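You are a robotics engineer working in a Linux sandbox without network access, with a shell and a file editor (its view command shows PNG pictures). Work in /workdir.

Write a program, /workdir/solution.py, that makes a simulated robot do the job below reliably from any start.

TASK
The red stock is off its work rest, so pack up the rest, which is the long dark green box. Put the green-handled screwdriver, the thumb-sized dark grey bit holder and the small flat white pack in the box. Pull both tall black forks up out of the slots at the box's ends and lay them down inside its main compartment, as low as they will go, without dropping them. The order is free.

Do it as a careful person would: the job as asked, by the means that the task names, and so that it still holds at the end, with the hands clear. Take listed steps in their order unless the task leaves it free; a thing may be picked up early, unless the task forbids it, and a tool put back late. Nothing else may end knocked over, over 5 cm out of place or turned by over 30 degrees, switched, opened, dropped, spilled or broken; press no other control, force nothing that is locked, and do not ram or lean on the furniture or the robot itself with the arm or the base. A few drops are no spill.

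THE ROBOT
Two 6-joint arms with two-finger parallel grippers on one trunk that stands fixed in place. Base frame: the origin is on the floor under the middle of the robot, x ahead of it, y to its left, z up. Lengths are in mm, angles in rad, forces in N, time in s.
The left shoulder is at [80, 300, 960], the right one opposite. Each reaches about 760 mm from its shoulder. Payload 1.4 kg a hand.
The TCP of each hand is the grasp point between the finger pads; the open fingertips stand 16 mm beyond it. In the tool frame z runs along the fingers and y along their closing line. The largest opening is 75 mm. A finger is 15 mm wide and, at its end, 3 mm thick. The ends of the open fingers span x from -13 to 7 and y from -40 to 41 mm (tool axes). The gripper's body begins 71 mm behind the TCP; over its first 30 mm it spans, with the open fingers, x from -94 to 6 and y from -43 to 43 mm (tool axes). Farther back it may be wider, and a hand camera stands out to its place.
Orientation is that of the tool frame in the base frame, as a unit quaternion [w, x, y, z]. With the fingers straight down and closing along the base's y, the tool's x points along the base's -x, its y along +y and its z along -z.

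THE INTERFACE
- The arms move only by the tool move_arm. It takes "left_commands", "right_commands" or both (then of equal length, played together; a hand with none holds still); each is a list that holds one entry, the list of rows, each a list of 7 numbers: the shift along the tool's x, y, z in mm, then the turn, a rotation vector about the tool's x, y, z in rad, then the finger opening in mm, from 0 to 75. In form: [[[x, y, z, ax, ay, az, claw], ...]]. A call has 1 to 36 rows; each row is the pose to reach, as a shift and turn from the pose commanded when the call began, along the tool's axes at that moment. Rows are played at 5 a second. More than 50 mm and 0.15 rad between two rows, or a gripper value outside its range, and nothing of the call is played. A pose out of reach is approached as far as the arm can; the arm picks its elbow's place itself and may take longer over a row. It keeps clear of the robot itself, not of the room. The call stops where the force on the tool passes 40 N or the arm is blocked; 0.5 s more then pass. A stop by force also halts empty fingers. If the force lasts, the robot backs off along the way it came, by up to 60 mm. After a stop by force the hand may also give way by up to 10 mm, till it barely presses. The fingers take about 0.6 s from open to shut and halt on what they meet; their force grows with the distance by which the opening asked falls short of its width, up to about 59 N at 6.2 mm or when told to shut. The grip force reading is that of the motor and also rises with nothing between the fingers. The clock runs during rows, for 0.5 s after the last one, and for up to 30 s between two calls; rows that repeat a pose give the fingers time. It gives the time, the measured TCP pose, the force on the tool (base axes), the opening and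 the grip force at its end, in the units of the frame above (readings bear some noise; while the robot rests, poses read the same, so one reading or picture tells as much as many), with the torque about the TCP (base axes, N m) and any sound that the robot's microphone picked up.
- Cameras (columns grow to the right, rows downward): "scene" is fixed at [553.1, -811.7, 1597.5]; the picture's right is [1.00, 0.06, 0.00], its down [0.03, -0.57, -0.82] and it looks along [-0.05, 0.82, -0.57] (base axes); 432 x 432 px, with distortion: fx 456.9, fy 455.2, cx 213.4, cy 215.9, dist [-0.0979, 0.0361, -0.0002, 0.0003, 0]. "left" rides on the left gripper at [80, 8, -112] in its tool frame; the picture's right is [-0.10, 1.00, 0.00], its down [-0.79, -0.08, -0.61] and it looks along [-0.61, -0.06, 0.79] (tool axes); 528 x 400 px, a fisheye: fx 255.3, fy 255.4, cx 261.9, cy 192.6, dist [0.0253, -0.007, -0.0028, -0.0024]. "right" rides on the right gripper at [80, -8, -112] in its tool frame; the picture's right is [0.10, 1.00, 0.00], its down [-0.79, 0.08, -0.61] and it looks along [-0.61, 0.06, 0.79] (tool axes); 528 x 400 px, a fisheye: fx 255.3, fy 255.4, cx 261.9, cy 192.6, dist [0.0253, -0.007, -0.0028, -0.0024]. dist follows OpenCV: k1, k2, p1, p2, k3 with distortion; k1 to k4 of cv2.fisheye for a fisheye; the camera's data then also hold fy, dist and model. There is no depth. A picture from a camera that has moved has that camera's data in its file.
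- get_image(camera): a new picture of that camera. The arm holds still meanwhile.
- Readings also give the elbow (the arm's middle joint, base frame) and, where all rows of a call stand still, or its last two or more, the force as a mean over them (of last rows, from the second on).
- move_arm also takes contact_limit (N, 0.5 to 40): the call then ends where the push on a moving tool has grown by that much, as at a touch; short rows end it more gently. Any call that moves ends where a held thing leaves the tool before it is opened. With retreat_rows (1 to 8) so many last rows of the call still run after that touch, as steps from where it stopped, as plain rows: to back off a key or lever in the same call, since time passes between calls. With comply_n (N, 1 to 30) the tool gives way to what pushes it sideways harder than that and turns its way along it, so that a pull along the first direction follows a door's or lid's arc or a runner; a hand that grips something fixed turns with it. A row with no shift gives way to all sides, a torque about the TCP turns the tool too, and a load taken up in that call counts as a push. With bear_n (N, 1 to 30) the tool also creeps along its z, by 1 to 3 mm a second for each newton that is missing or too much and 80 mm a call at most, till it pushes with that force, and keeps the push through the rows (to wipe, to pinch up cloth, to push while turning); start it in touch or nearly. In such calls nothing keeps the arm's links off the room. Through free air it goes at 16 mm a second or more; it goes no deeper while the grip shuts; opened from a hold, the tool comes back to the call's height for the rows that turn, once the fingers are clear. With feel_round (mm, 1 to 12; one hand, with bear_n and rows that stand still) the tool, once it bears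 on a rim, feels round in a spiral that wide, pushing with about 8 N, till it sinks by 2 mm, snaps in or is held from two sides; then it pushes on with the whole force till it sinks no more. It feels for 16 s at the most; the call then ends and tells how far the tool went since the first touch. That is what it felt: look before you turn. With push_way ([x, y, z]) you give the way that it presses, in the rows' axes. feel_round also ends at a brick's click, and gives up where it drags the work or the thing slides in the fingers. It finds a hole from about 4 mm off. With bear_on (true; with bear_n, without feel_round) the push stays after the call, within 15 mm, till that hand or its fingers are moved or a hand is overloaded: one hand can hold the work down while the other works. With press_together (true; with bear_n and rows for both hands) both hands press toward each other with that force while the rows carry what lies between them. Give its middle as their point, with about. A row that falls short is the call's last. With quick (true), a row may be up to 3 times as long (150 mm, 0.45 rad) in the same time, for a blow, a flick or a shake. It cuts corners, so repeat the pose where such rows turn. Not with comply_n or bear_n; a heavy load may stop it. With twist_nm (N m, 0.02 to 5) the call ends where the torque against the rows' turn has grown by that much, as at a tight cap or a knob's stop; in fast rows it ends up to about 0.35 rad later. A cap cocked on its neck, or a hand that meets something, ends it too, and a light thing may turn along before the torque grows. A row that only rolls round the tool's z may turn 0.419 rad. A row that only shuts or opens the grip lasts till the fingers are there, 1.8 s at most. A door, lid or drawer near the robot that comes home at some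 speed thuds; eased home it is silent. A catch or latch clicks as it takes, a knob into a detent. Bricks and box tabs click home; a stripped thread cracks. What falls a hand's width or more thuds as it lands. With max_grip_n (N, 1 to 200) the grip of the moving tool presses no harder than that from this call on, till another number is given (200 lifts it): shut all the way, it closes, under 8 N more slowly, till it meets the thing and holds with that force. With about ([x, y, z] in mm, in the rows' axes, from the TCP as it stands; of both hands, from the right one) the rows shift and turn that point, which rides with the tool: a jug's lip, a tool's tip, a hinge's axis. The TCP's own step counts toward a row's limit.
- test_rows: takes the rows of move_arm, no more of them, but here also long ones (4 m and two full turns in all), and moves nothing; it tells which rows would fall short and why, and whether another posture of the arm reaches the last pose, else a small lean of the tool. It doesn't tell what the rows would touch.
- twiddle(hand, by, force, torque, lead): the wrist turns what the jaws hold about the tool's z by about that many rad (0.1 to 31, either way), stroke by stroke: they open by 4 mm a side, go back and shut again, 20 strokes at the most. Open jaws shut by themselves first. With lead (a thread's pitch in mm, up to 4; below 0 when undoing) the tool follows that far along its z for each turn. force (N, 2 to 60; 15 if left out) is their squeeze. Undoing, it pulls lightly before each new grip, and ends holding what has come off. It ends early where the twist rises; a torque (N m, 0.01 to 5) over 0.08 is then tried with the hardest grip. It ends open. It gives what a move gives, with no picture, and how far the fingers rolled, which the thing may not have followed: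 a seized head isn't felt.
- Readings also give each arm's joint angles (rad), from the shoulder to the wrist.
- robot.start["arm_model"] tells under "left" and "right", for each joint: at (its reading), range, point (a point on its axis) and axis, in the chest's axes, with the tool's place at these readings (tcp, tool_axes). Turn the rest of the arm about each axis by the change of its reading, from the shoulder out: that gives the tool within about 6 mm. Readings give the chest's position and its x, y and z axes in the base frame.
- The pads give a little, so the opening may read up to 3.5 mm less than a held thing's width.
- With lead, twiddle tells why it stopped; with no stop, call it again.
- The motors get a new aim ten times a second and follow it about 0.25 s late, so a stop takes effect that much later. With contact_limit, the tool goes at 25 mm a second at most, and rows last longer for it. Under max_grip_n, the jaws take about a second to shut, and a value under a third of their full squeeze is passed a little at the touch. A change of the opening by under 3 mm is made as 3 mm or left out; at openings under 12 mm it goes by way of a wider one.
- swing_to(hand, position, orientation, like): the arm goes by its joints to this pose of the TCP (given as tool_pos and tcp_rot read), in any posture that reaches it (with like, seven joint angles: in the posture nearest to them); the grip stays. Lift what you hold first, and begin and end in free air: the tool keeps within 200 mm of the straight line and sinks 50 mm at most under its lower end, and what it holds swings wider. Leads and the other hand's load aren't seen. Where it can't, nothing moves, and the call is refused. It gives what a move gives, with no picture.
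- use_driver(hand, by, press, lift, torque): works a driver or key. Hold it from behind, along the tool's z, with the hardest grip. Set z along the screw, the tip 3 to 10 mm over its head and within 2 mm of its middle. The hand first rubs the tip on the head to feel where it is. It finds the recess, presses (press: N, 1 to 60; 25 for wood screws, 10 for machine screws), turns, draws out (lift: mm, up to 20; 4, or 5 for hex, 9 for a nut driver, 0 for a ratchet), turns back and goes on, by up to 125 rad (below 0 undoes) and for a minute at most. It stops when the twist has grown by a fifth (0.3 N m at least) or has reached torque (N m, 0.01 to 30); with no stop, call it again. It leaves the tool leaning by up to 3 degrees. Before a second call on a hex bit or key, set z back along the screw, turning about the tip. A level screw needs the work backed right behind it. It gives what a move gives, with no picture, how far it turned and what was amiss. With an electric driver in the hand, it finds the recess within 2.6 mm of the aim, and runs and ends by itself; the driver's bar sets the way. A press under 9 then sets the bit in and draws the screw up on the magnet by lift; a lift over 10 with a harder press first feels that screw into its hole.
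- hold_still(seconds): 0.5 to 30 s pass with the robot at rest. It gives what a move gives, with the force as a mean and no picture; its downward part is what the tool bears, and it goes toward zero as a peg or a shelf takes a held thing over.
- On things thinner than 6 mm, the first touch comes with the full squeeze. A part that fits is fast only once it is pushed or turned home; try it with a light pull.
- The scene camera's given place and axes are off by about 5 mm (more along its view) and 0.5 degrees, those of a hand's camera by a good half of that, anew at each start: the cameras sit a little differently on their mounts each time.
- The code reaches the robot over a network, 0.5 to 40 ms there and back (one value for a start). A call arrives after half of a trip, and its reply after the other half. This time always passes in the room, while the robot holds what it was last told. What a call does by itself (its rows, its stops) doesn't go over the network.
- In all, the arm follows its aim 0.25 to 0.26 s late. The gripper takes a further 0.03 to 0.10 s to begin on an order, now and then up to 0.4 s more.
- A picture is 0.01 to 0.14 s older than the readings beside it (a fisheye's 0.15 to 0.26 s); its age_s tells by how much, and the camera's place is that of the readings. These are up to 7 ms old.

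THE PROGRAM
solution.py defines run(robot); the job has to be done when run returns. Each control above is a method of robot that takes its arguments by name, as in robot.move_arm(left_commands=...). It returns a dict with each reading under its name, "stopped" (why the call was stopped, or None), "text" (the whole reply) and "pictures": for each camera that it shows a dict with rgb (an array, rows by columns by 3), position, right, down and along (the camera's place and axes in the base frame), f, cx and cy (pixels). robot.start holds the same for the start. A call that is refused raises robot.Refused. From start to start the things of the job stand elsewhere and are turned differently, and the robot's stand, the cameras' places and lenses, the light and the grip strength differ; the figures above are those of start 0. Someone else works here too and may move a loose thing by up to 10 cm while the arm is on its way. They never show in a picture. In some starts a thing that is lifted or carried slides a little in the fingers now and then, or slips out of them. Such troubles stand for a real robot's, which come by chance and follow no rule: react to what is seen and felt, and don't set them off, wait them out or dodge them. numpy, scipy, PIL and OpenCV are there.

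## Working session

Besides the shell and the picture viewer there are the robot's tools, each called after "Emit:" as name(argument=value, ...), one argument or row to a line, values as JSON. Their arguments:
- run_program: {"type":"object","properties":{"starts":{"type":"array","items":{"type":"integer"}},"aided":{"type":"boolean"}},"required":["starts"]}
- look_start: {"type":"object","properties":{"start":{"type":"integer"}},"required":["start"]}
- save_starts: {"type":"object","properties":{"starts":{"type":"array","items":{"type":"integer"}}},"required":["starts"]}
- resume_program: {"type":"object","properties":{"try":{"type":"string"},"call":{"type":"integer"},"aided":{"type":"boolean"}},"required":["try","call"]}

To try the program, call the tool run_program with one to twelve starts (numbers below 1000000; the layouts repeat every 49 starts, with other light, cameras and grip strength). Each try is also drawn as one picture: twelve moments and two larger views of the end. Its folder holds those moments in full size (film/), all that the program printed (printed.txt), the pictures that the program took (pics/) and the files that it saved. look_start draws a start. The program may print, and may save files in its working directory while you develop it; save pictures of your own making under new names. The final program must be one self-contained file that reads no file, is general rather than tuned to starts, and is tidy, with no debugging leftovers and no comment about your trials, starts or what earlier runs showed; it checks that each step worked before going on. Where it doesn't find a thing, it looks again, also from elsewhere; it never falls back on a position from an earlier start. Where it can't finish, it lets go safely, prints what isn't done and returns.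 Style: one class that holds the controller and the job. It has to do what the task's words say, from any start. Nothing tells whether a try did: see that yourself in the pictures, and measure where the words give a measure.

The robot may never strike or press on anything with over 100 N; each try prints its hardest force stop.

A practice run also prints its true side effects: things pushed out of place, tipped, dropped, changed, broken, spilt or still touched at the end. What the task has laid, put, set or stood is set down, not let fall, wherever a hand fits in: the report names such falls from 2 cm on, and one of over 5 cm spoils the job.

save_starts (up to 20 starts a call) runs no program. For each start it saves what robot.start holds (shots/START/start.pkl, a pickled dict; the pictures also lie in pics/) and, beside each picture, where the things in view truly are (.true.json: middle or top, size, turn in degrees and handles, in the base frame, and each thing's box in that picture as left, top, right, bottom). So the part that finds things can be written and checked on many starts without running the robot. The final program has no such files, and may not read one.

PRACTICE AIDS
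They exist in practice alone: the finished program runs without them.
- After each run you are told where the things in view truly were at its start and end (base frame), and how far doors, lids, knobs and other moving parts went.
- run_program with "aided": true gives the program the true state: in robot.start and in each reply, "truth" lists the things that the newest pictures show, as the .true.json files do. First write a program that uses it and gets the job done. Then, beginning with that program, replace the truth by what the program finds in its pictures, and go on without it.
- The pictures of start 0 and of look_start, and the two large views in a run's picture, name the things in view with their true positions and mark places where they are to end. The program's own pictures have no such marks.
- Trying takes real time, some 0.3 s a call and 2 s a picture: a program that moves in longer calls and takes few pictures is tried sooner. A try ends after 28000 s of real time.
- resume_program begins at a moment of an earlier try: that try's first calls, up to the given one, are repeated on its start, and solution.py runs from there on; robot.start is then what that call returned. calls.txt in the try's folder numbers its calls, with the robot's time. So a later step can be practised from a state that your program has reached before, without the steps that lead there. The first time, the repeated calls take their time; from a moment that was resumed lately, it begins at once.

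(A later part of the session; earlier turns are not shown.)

```bash
cd /workdir && cut -c1-220 runs/010_start14/printed.txt | grep -v "hold_still\|get_image" | head -80
```

```text
   # box 0.5987841945288754 [681.6 119.1 900.    0.   -0.    0. ]
  2    7s l n 7 at [-400.3  447.3  107.9] q [-45.  24.  69.  87.  91. -44.] F [-1.1, -2.5, -1.9] w 75.0 0.1  
  3    8s r n 7 at [-388.7 -419.1  109.5] q [ 0.  1. 97. 82. 90. -0.] F [0.7, 1.1, -2.0] w 75.0 0.1  
  4    9s r n 10 at [-430.7 -505.9  261.9] q [-25. -25.  85.  80.  89.  -0.] F [0.6, 0.8, -1.8] w 75.0 0.0  
  5   13s l n 13 at [-354.8  142.   127.1] q [ 8.  2. 91. 78. 90.  0.] F [3.5, 0.4, 2.2] w 75.0 0.1  
  8   17s l n 16 at [-301.    81.8  202.1] q [  7. -12.  97.  60.  84.  77.] F [2.5, -0.3, 1.7] w 75.0 0.0  
 11   25s l n 20 at [-251.9  -85.3  220.8] q [ 44.  25.  48.  70. 115.   7.] F [-3.4, 5.2, -4.4] w 75.0 0.1  
 14   29s l n 15 at [-302.1   80.2  201.4] q [ 28. -12.  97.  61.  96. -77.] F [1.6, -2.1, 3.3] w 75.0 0.1  
 17   34s l n 20 at [-277.3  229.8  247.1] q [-29.  -9.  94.  47.  38. -17.] F [-2.6, -2.4, -3.0] w 75.0 0.1  
 20   45s l n 21 at [-117.    89.9  200.3] q [ 5. 24. 58. 62. 89. 94.] F [-4.3, 1.0, -3.0] w 75.0 0.1  
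 23   52s l n 20 at [-174.6   61.3  181.4] q [13. 16. 71. 52. 82. -7.] F [8.2, -1.7, 5.6] w 75.0 0.1  
 24   55s l n 20 at [-163.7   12.4  221.3] q [  20.    7.   84.   41.   75. -101.] F [4.3, -2.1, 2.1] w 75.0 0.1  
 27   64s l n 28 at [-424.8  275.   261.1] q [-25. -26.  86.  79.  90.  -0.] F [1.5, 0.7, 1.7] w 75.0 0.1  
 28   65s r n 10 at [-351.5 -379.5  122.5] q [ 8.  2. 92. 77. 90.  1.] F [-1.5, -0.7, 0.6] w 75.0 0.0  
 31   72s r n 16 at [-303.7 -315.1  201.8] q [  7. -12.  97.  61.  83.  76.] F [0.2, 1.9, -1.4] w 75.0 0.2  
 34   79s r n 20 at [-249.2 -150.2  220.9] q [ 44.  25.  48.  70. 115.   7.] F [-5.7, -8.0, -7.4] w 75.0 0.0  
 37   85s r n 15 at [-301.7 -312.1  201.9] q [ 28. -12.  97.  60.  96. -76.] F [1.6, 1.8, 1.8] w 75.0 0.1  
 40   90s r n 20 at [-279.7 -466.8  248. ] q [-29.  -9.  94.  48.  38. -17.] F [0.7, -0.3, 2.4] w 75.0 0.1  
 43  110s r n 31 at [-171.3  -19.8  167.9] q [  55.   51.   35.   63.  132. -112.] F [-2.8, -4.8, -1.9] w 75.0 0.0  
 46  116s r n 10 at [-160.8  -16.6  206.2] q [ 47.  37.  46.  48.  99. -89.] F [3.8, 5.9, 2.4] w 75.0 0.1  
 49  125s r n 29 at [-413.3 -494.1  259.5] q [-26. -26.  86.  79.  88.  -1.] F [1.3, 0.7, 3.1] w 75.0 0.0  
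   # cal 0.4699315808426359 [674.9 101.8 900.   -0.    0.   -0. ] {'left': array([ 1.5, -0.3,  1.4,  0.2,  0.4, -6.8,  1.2,  0.1, -4.4]), 'right': array([-0.8,  0.1,  1.2,  2.9,  0.5, -0.8,  0.6,  2.5,  2.1]), 'scene': a
   # cans {'degreaser': (array([24.8,  1.6, 38. ]), np.float64(-153.71272409156657)), 'oil can': (array([ -0. , 112.5,  42.9]), np.float64(-93.06366750080578))}
   # plan [123.5  39.4  19.2  45.   20.2 170.3 -12.7  18.2   2.3] -21.475592208591536
 51  165s l n 14 at [-98.  252.  194.6] q [-9.  9. 96.  5. 81. -3.] F [0.4, 0.7, 2.5] w 75.0 0.0  
   # refit 0.4864864864864865 [ 0.3 -1.7 -1.  -0.  -0.  -0. ]
 54  167s l n 8 at [-42.1 252.9 171. ] q [-8. 22. 85.  4. 82. -3.] F [-5.9, 0.2, -2.1] w 75.0 0.0  
 55  168s l n 2 at [-41.1 252.5 173.9] q [-7. 22. 85.  3. 82. -3.] F [-1.9, 0.1, -0.6] w 75.0 0.1  
 56  170s l n 3 at [-40.9 250.9 174. ] q [-7. 22. 85.  3. 82. -3.] F [-0.7, 0.0, -0.4] w 24.6 60.2  
   # true None
 59  175s l n 8 at [-40.9 254.6 201.6] q [-8. 22. 77. 11. 82. -3.] F [-4.4, -1.7, -5.3] w 24.6 60.0  
 60  181s l n 11 at [-45.4 252.1 248.5] q [-7. 24. 62. 25. 82. -3.] F [-6.9, 0.4, -5.7] w 24.6 59.9  
   # held 0.42016806722689076 [ 0.5 -0.4 -0.6 -0.5 -1.3  0.5] None [[ 670.6  354.5 1135.1]]
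 64  209s l n 20 at [-54.2 -37.2 188.1] q [15. 41. 45. 47. 78. 96.] F [-0.5, 1.8, -0.3] w 24.6 60.0  
   # true None
 66  214s l n 17 at [ -32.8 -105.6  136. ] q [ 22.  56.  30.  48.  81. 100.] F [-8.0, 3.8, -4.0] w 24.6 59.8  
 67  215s l n 2 at [ -32.8 -106.4  127.7] q [ 22.  54.  34.  45.  82. 101.] F [-2.0, 1.3, -3.9] w 24.6 59.4  
 68  216s l n 3 at [ -33.  -104.4  143.9] q [ 22.  54.  33.  46.  81. 101.] F [7.7, -3.3, 0.7] w 24.6 59.5  
 69  217s l n 3 at [ -32.8 -106.4  135.2] q [ 22.  54.  34.  45.  81. 101.] F [-0.5, 0.2, -0.5] w 24.6 60.6  
 70  221s l n 16 at [-16.5 -98.9  94.9] q [ 20.  55.  42.  35.  81. 100.] F [0.4, -0.3, 0.4] w 24.6 60.0  
   # touch miss [ 1.5 -0.   7.4]
   # true None {'name': 'oil spray button', 'centre': [676.0, 146.0, 943.0], 'moves': 'slides', 'axis': [0.05, 1.0, 0.0], 'now': -0.0, 'shut_open': [0.0, 3.0]}
 74  225s l n 3 at [-16.  -99.9  96.4] q [ 20.  55.  42.  35.  80. 100.] F [2.7, -1.0, 0.3] w 39.7 0.6  
 75  230s l n 30 at [-19.2 -42.   90.7] q [ 12.  61.  31.  51.  63. 107.] F [-8.5, 0.4, -1.4] w 74.7 0.1  
   # free miss [ 4.7 -3.  13.5]
   # true None
 79  235s l n 9 at [-38.3 -22.9  91.5] q [ 10.  54.  41.  51.  62. 105.] F [9.3, -1.1, 1.9] w 74.7 0.0  
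   # true None {'name': 'oil spray button', 'centre': [676.0, 146.0, 943.0], 'moves': 'slides', 'axis': [0.05, 1.0, 0.0], 'now': -0.0, 'shut_open': [0.0, 3.0]}
 83  240s l n 8 at [-52.9  -1.5 167.3] q [  8.  52.  28.  64.  62. 104.] F [-4.3, 0.1, -0.8] w 74.7 0.1  
 84  247s l n 22 at [-160.5  -80.2  189.3] q [28. 39. 35. 64. 79.  3.] F [8.5, -3.9, 4.6] w 74.7 0.1  
 85  252s l n 22 at [-141.3  -75.1  175.6] q [ 38.  38.  43.  68. 101. -99.] F [2.3, -1.9, 2.7] w 74.7 0.0  
 88  258s l n 29 at [-426.4  280.9  262.2] q [-25. -25.  85.  80.  90.  -0.] F [1.5, -0.8, -0.7] w 74.7 0.0  
   # plan [103.5  37.3   0.5  29.    3.1 162.1   6.5   2.7   8.5] -66.36703996019656
 89  269s r n 18 at [ -97.2 -261.4  155.1] q [ 23.  13. 118. -41. 113.   1.] F [0.9, 0.0, 1.9] w 75.0 0.1  
   # refit 0.15333333333333332 [-1.5 -1.8  0.1  0.   0.  -0. ]
 92  272s r n 8 at [ -40.9 -260.6  154.4] q [ 20.  23. 104. -37. 111.  -0.] F [-4.8, -0.4, -0.5] w 75.0 0.1  
 93  273s r n 2 at [ -39.  -259.9  152. ] q [ 20.  24. 104. -37. 111.  -0.] F [-8.1, -2.8, -1.0] w 75.0 0.1  
 94  274s r n 2 at [ -38.  -259.   154.5] q [ 20.  24. 104. -37. 110.   0.] F [-0.1, -0.3, -0.4] w 75.0 0.0  
 95  274s r n 2 at [ -38.3 -261.1  152.5] q [ 20.  24. 104. -37. 111.   0.] F [5.1, 1.6, -0.1] w 75.0 0.0  
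 96  276s r n 3 at [ -38.9 -262.7  151.1] q [ 20.  24. 104. -37. 111.  -0.] F [3.5, 2.0, -0.1] w 24.8 60.5  
   # true None
 99  284s r n 9 at [ -39.7 -258.8  156.2] q [ 20.  23. 100. -27. 111.   1.] F [1.3, -0.2, -7.3] w 24.6 59.8  
100  289s r n 15 at [ -45.5 -261.6  248.4] q [ 20.  17.  91. -18. 110.   0.] F [1.7, -0.3, -2.3] w 24.8 60.1  
   # held 0.3191489361702128 [ 4.5 -1.1 -3.5 -0.5 -1.4 -0.6] None [[ 664.2 -159.7 1154. ]]
104  310s r n 18 at [ -74.6 -114.5  202.4] q [ 41.  47.  39.  37. 127. -63.] F [-0.3, -1.5, -1.2] w 24.8 60.0  
   # true None
106  316s r n 14 at [ -45.5 -119.4  132.7] q [ 38.  58.  31.  38. 127. -61.] F [-9.9, -8.3, -5.1] w 24.8 59.9  
107  317s r n 2 at [ -46.7 -118.8  128.3] q [ 39.  58.  32.  38. 127. -61.] F [11.6, 9.7, 1.4] w 24.8 59.9  
108  318s r n 3 at [ -47.7 -120.   135.3] q [ 39.  56.  34.  37. 127. -61.] F [-1.8, -1.3, -2.2] w 24.8 59.6  
109  320s r n 12 at [ -36.5 -119.9  113.2] q [ 38.  57.  39.  30. 127. -61.] F [-5.9, -3.9, -1.9] w 24.8 60.1  
   # touch miss [ 0.6  0.4 13.4]
   # true None {'name': 'oil spray button', 'centre': [674.0, 144.0, 943.0], 'moves': 'slides', 'axis': [0.06, 1.0, 0.0], 'now': -0.0, 'shut_open': [0.0, 3.0]}
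113  324s r n 3 at [ -36.1 -119.6  114. ] q [ 38.  57.  39.  30. 127. -61.] F [-5.7, -4.3, -2.2] w 39.8 0.1  
114  330s r n 15 at [-36.4 -77.3 107.3] q [ 39.  61.  32.  31. 120. -60.] F [-5.4, -7.9, -3.4] w 73.0 0.0  
   # free miss [ 10.9 -11.5  14.5]
   # true None
118  337s r n 12 at [-67.9 -70.4 108. ] q [ 42.  52.  47.  27. 119. -58.] F [13.3, 9.7, 1.8] w 72.8 0.1  
   # true None {'name': 'oil spray button', 'centre': [651.0, 145.0, 943.0], 'moves': 'slides', 'axis': [0.11, 0.99, 0.0], 'now': -0.0, 'shut_open': [0.0, 3.0]}
122  344s r n 8 at [-115.2  -64.9  152.9] q [ 45.  46.  45.  39. 120. -57.] F [-5.0, -6.4, -4.6] w 73.0 0.0  
123  348s r n 34 at [-77.4 -91.7 185.1] q [ 31.  45.  34.  56. 106. 111.] F [0.6, 1.1, 1.6] w 73.0 0.1  
```

View /workdir/runs/010_start14/film.png

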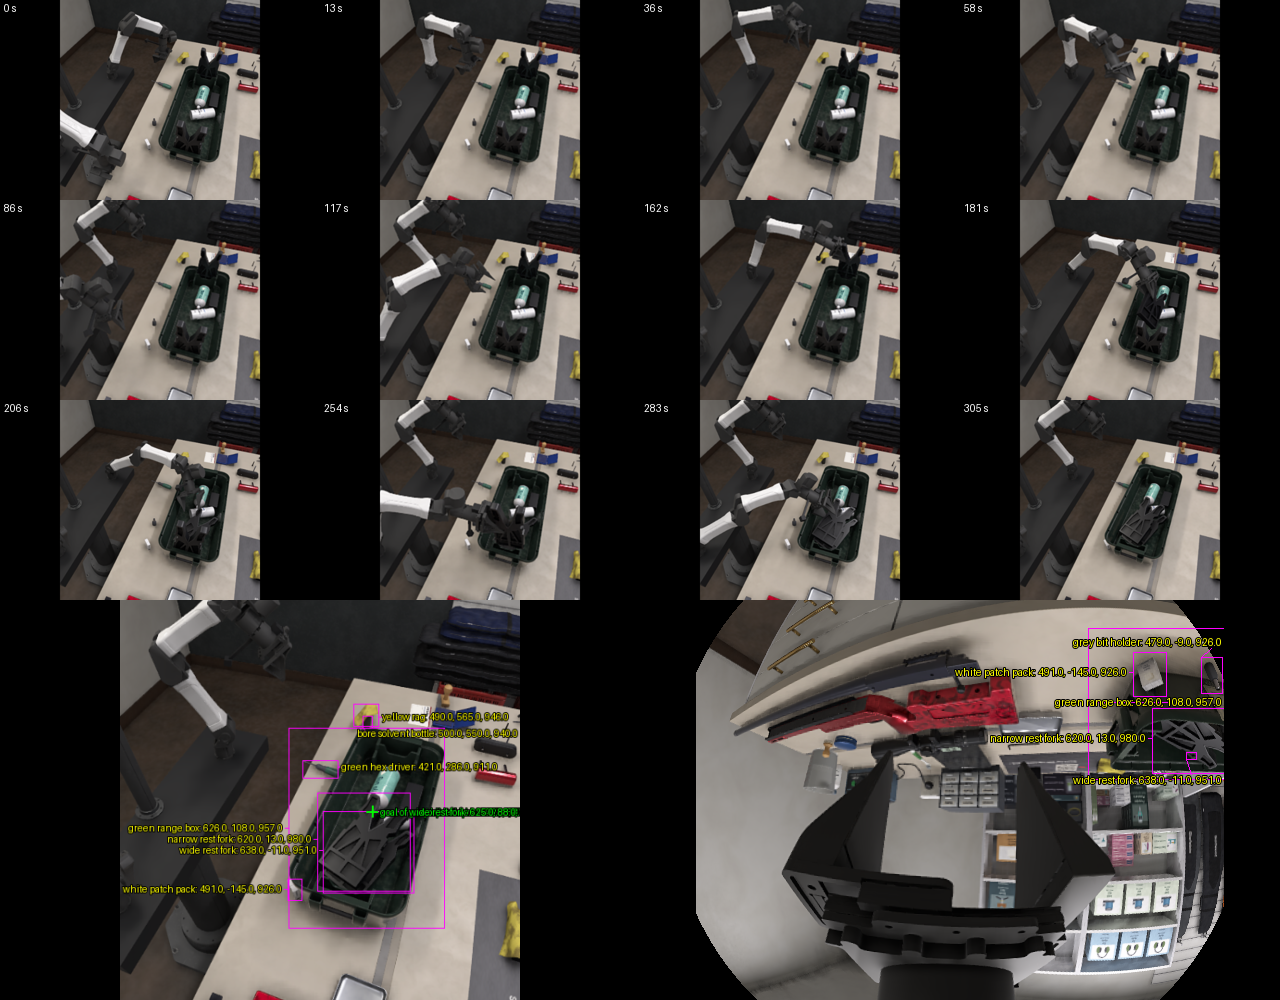

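```bash
cd /workdir; ls; wc -l src/* dev/*.py; cat build.sh
```

```text
build.sh
dev
pics
runs
shots
solution.py
src
start0
view
   133 src/base.py
   200 src/ctrl.py
   157 src/edges.py
    98 src/forks.py
    99 src/model.py
   156 src/see.py
    46 dev/al.py
    88 dev/ba.py
    44 dev/basic.py
    66 dev/cal.py
    42 dev/common.py
    40 dev/debug.py
    13 dev/dq.py
    33 dev/errfit.py
    32 dev/exp1.py
    53 dev/exp2.py
    38 dev/explore1.py
    17 dev/explore2.py
    16 dev/explore3.py
    28 dev/fit2d.py
    51 dev/geo.py
    36 dev/kin.py
    13 dev/lag.py
    23 dev/lag2.py
   843 dev/lib.py
    24 dev/mfit.py
    39 dev/mfit2.py
    21 dev/mock.py
    27 dev/ov.py
    21 dev/replay.py
    70 dev/study.py
    13 dev/t1.py
     6 dev/t10.py
    13 dev/t11.py
    14 dev/t12.py
    13 dev/t13.py
    20 dev/t14.py
    15 dev/t15.py
    21 dev/t16.py
    10 dev/t2.py
    10 dev/t3.py
    11 dev/t4.py
    11 dev/t5.py
     8 dev/t6.py
    10 dev/t7.py
     7 dev/t8.py
     5 dev/t9.py
    23 dev/tri.py
  2777 total
#!/bin/bash
# ./build.sh [dev/expN.py]: without an argument builds the final program
cd /workdir
P="src/base.py src/model.py src/edges.py src/ctrl.py src/see.py"
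for f in src/forks.py src/items.py src/job.py; do [ -f $f ] && P="$P $f"; done
cat $P > dev/lib.py
if [ -n "$1" ]; then cat dev/lib.py dev/debug.py $1 > solution.py; else cat dev/lib.py src/run.py > solution.py; fi
```

```bash
cd /workdir; cat src/base.py src/model.py
```

```text
import itertools

import cv2
import numpy as np
from scipy import ndimage
from scipy.spatial.transform import Rotation

SIDE = {'left': 1, 'right': -1}
OTHER = {'left': 'right', 'right': 'left'}
JOINTS = [0, 1, 3, 4, 5, 6]
RANGE = np.array([[-2.583, 3.019], [-1.536, 2.059], [0.035, 3.054],
                  [-1.536, 1.536], [0.035, 3.107], [-2.059, 2.059]])
UPPER, FORE, BEND = 264.0, np.hypot(245, 60), np.arctan2(60, 245)
DEG = np.pi / 180
BENCH = 900.0


def shift(x=0.0, y=0.0, z=0.0):
    """Translations as 4 x 4 matrices; like all helpers here it takes arrays too."""
    p = np.stack(np.broadcast_arrays(x, y, z), -1)
    T = np.tile(np.eye(4), p.shape[:-1] + (1, 1))
    T[..., :3, 3] = p
    return T


def turn(axis, angle):
    i, j = {'x': (1, 2), 'y': (2, 0), 'z': (0, 1)}[axis]
    T = np.tile(np.eye(4), np.shape(angle) + (1, 1))
    T[..., i, i] = T[..., j, j] = np.cos(angle)
    T[..., j, i], T[..., i, j] = np.sin(angle), -np.sin(angle)
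    return T


def from_twist(v):
    """A pose from a shift and a rotation vector."""
    v = np.asarray(v, float)
    T = shift(v[..., 0], v[..., 1], v[..., 2])
    T[..., :3, :3] = Rotation.from_rotvec(v[..., 3:].reshape(-1, 3)).as_matrix().reshape(T[..., :3, :3].shape)
    return T


def to_twist(T):
    spin = Rotation.from_matrix(T[..., :3, :3].reshape(-1, 3, 3)).as_rotvec()
    return np.concatenate([T[..., :3, 3], spin.reshape(T[..., :3, 3].shape)], -1)


def apply(T, points):
    return np.asarray(points) @ np.swapaxes(T[..., :3, :3], -1, -2) + T[..., None, :3, 3]


def unit(v):
    return v / np.maximum(np.linalg.norm(v, axis=-1, keepdims=True), 1e-9)


inv = np.linalg.inv
DOWN = turn('y', np.pi)


def links(side, q):
    """Frames of upper arm, forearm, wrist and tool for the six joint angles."""
    q = np.moveaxis(np.asarray(q, float), -1, 0)
    upper = shift(60, 300 * side, 960) @ turn('z', -side * q[0]) @ shift(20) @ turn('y', q[1])
    fore = upper @ shift(z=UPPER) @ turn('y', q[2] - np.pi / 2)
    wrist = fore @ shift(245, 0, 60) @ turn('y', q[3] - np.pi / 2)
    tool = wrist @ shift(z=-74) @ turn('x', side * (q[4] - np.pi / 2)) @ turn('z', side * q[5])
    return upper, fore, wrist, tool @ DOWN @ shift(44, 0, 166.3)


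def fk(side, q):
    return links(side, q)[-1]


def ik(side, T):
    """Joint angles for tool poses; where the arm is too short, the elbow comes out overstretched."""
    W = shift(-60, -300 * side, -960) @ T @ shift(-44, 0, -166.3) @ DOWN
    yaw = np.arctan2(W[..., 1, 3], W[..., 0, 3])
    W = turn('z', -yaw) @ W
    swing = np.arcsin(np.clip(-W[..., 1, 2], -1, 1))
    pitch = np.arctan2(W[..., 0, 2], W[..., 2, 2])
    roll = np.arctan2(W[..., 1, 0], W[..., 1, 1])
    r, z = W[..., 0, 3] - 20 + 74 * np.sin(pitch), W[..., 2, 3] + 74 * np.cos(pitch)
    c = (r * r + z * z - UPPER ** 2 - FORE ** 2) / (2 * UPPER * FORE)
    elbow = np.arccos(np.clip(c, -1, 1)) - np.sqrt(np.maximum(c - 1, 0))
    lean = np.arctan2(r, z) - np.arctan2(FORE * np.sin(elbow), UPPER + FORE * np.cos(elbow))
    nod = (pitch - lean - elbow - BEND + 2 * np.pi) % (2 * np.pi) - np.pi
    return np.stack([-side * yaw, lean, elbow + BEND, nod, np.pi / 2 + side * swing, side * roll], -1)


def project(picture, points):
    """Pixels of points given in the camera's frame."""
    k = picture['dist']
    x, y, z = np.moveaxis(points, -1, 0)
    if picture['model'] == 'fisheye':
        r = np.maximum(np.hypot(x, y), 1e-9)
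        a = np.arctan2(r, z)
        gain = a * np.polyval([k[3], k[2], k[1], k[0], 1], a * a) / r
    else:
        z = np.maximum(z, 1e-3)
        gain = np.polyval([k[1], k[0], 1], np.minimum((x * x + y * y) / z ** 2, 2)) / z
    return np.stack([picture['f'] * gain * x + picture['cx'], picture['fy'] * gain * y + picture['cy']], -1)


def unproject(picture, pixels):
    """Unit rays of pixels in the camera's frame."""
    k = picture['dist']
    xy = (np.asarray(pixels, float) - [picture['cx'], picture['cy']]) / [picture['f'], picture['fy']]
    d = a = np.maximum(np.linalg.norm(xy, axis=-1, keepdims=True), 1e-9)
    fisheye = picture['model'] == 'fisheye'
    for _ in range(8):
        a = d / np.polyval([k[3], k[2], k[1], k[0], 1] if fisheye else [k[1], k[0], 1], a * a)
    a = a if fisheye else np.arctan(a)
    return np.concatenate([xy / d * np.sin(a), np.cos(a)], -1)


def between(A, B, count):
    """Poses on the straight way from A to B, both included."""
    t = np.linspace(0, 1, count).reshape((-1,) + (1,) * (np.broadcast(A, B).ndim - 1))
    return A @ from_twist(t * to_twist(inv(A) @ B))


def search(score, low, high, size=240, rounds=14):
    """The parameters within bounds that score best, by differential evolution, and their score."""
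    rng = np.random.default_rng(0)
    low, high = np.array(low, float), np.array(high, float)
    tried = rng.uniform(low, high, (4 * size, len(low)))
    scores = score(tried)
    for _ in range(rounds):
        keep = np.argsort(-scores)[:size // 8]
        tried, scores = tried[keep], scores[keep]
        a, b, c = (tried[rng.integers(n, size=size)] for n in (len(keep) // 2, len(keep), len(keep)))
        new = np.clip(a + 0.8 * (b - c) + rng.normal(size=a.shape) * (high - low) / 100, low, high)
        tried, scores = np.r_[tried, new], np.r_[scores, score(new)]
    return tried[scores.argmax()], scores.max()


def along(corners, step=10.0, closed=True):
    """Points at even steps along a polygon or polyline."""
    c = np.asarray(corners, float)
    ends = zip(c, np.roll(c, -1, 0) if closed else c[1:])
    return np.concatenate([np.linspace(a, b, int(np.linalg.norm(b - a) / step) + 1, endpoint=False)
                           for a, b in ends] + [c[-1:]] * (not closed))


def rounded(x, y, half_x, half_y, radius):
    """Signed distance from a rectangle with round corners."""
    a, b = abs(x) - half_x + radius, abs(y) - half_y + radius
    return np.hypot(np.maximum(a, 0), np.maximum(b, 0)) + np.minimum(np.maximum(a, b), 0) - radius


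def block_distance(T, half, points):
    d = abs((points - T[:3, 3]) @ T[:3, :3]) - half
    return np.linalg.norm(np.maximum(d, 0), axis=-1) + np.minimum(d.max(-1), 0)


# The hand in the tool frame. A finger's y is counted from its pad.
FINGER = np.concatenate([
    along([(7, 0, 16), (-13, 0, 16), (-55, 0, -45), (-80, 0, -64), (7, 0, -66)], 14),
    along([(7, 3, 16), (-13, 3, 16), (-55, 12, -45), (-80, 12, -66), (-40, 20, -66), (7, 26, -66)], 10),
    along([(-13, 3, 16), (-30, 22, -66)], 12, False)])
PALM = np.concatenate([along([(7, 43, z), (-94, 43, z), (-94, -43, z), (7, -43, z)], 18) for z in (-71, -101)])
BALLS = [(3, x, 0, -112, 14) for x in range(0, 70, 16)] + [(3, 84, 0, -114, 24)]
BALLS += [(3, -44, 0, z, 33) for z in (-120, -145, -170)]
BALLS += [(2, 0, 0, 0, 46), (2, 0, 0, -45, 44), (2, 45, 0, -74, 40), (2, 75, 0, -74, 40)]
BALLS += [(1, x, 0, 60, 40) for x in range(20, 220, 40)] + [(0, 0, 0, z, 45) for z in range(60, 290, 50)]
BALLS = np.array(BALLS, float)


def hand_parts(opening):
    finger = FINGER + [0, opening / 2, 0]
    return [PALM, finger, finger * [1, -1, 1]]


# The box about the middle of its base: x across, y along it.
FLOOR, LEDGE, RIM = 12.0, 98.0, 115.0


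def box_height(x, y):
    inner = rounded(x, y, 98, 258, 22)
    height = np.interp(inner, [0, 18, 27, 27.1], [FLOOR, LEDGE, LEDGE, RIM])
    holder = (abs(x + 5) < 65) & ((y < -240) | (y > 233))
    ribs = (abs(abs(x + 5) - 61) < 4) & ((y < -226) | (y > 195))
    height = np.where(holder | ribs, np.maximum(height, 103), height)
    handles = (abs(x) < 62) & (abs(y) < 310)
    return np.where(rounded(x, y, 133, 292, 50) < 0, height, RIM * handles)


# Half outlines of the forks: across, and up from the foot.
FORK_THICK, FORK_MIDDLE, PULL = 25.0, 100.0, 80.0
FORKS = {
    'wide fork': [(54, 0), (56, 55), (55, 150), (46, 170), (52, 185), (55, 218), (36, 218), (23, 171), (0, 131)],
    'narrow fork': [(54, 0), (56, 55), (52, 112), (47, 116), (47, 140), (39, 146), (39, 158), (51, 169), (47, 195),
                    (52, 225), (50, 231), (25, 231), (17, 172), (0, 135)]}


def tilted(pose, way, angle):
    """A lying fork's pose with its near edge raised about its far edge."""
    return pose @ shift(55, way * FORK_THICK / 2) @ turn('z', way * angle) @ shift(-55, -way * FORK_THICK / 2)


# The cans that are kept in the box: radius along their length.
CANS = {'degreaser': [(-62, 26), (62, 26)],
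        'oil can': [(-69, 30.5), (46, 30.5), (58, 25), (65, 12), (71, 10), (72, 7), (87, 7)]}

CELL = 2.5
GRID = np.stack(np.meshgrid(np.arange(-200, 200, CELL), np.arange(-370, 370, CELL), indexing='ij'), -1)
BOX_HEIGHTS = box_height(*np.moveaxis(GRID, -1, 0))


def distance_field(heights):
    solid = CELL * np.arange(76) < heights[..., None]
    steps = ndimage.distance_transform_edt(~solid) - ndimage.distance_transform_edt(solid) + solid - 0.5
    return (CELL * steps).astype(np.float32)


def field_distance(field, points):
    cell = (points - [*GRID[0, 0], 0]) / CELL
    inside = np.clip(cell, 0, np.array(field.shape) - 1)
    d = ndimage.map_coordinates(field, np.moveaxis(inside, -1, 0), order=1)
    return np.hypot(np.maximum(d, 0), CELL * np.linalg.norm(cell - inside, axis=-1)) + np.minimum(d, 0)


def cells(points):
    """Where points of the box frame lie on the grid."""
    index = np.clip(np.round((points[..., :2] - GRID[0, 0]) / CELL), 0, np.array(GRID.shape[:2]) - 1)
    return tuple(np.moveaxis(index.astype(int), -1, 0))


BOX_FIELD = distance_field(BOX_HEIGHTS)
PARKED = np.array([-25, -25, 85, 80, 90, 0]) * DEG
SLOTS = {'wide fork': shift(-2, 253, 50), 'narrow fork': shift(-2, -260, 50)}
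POSTURES = np.array([[8, 2, 91, 78, 90, 0], [7, -12, 97, 60, 84, 77], [44, 25, 48, 70, 115, 7],
                     [28, -12, 97, 60, 96, -77], [-29, -10, 94, 48, 38, -17]]) * DEG
```

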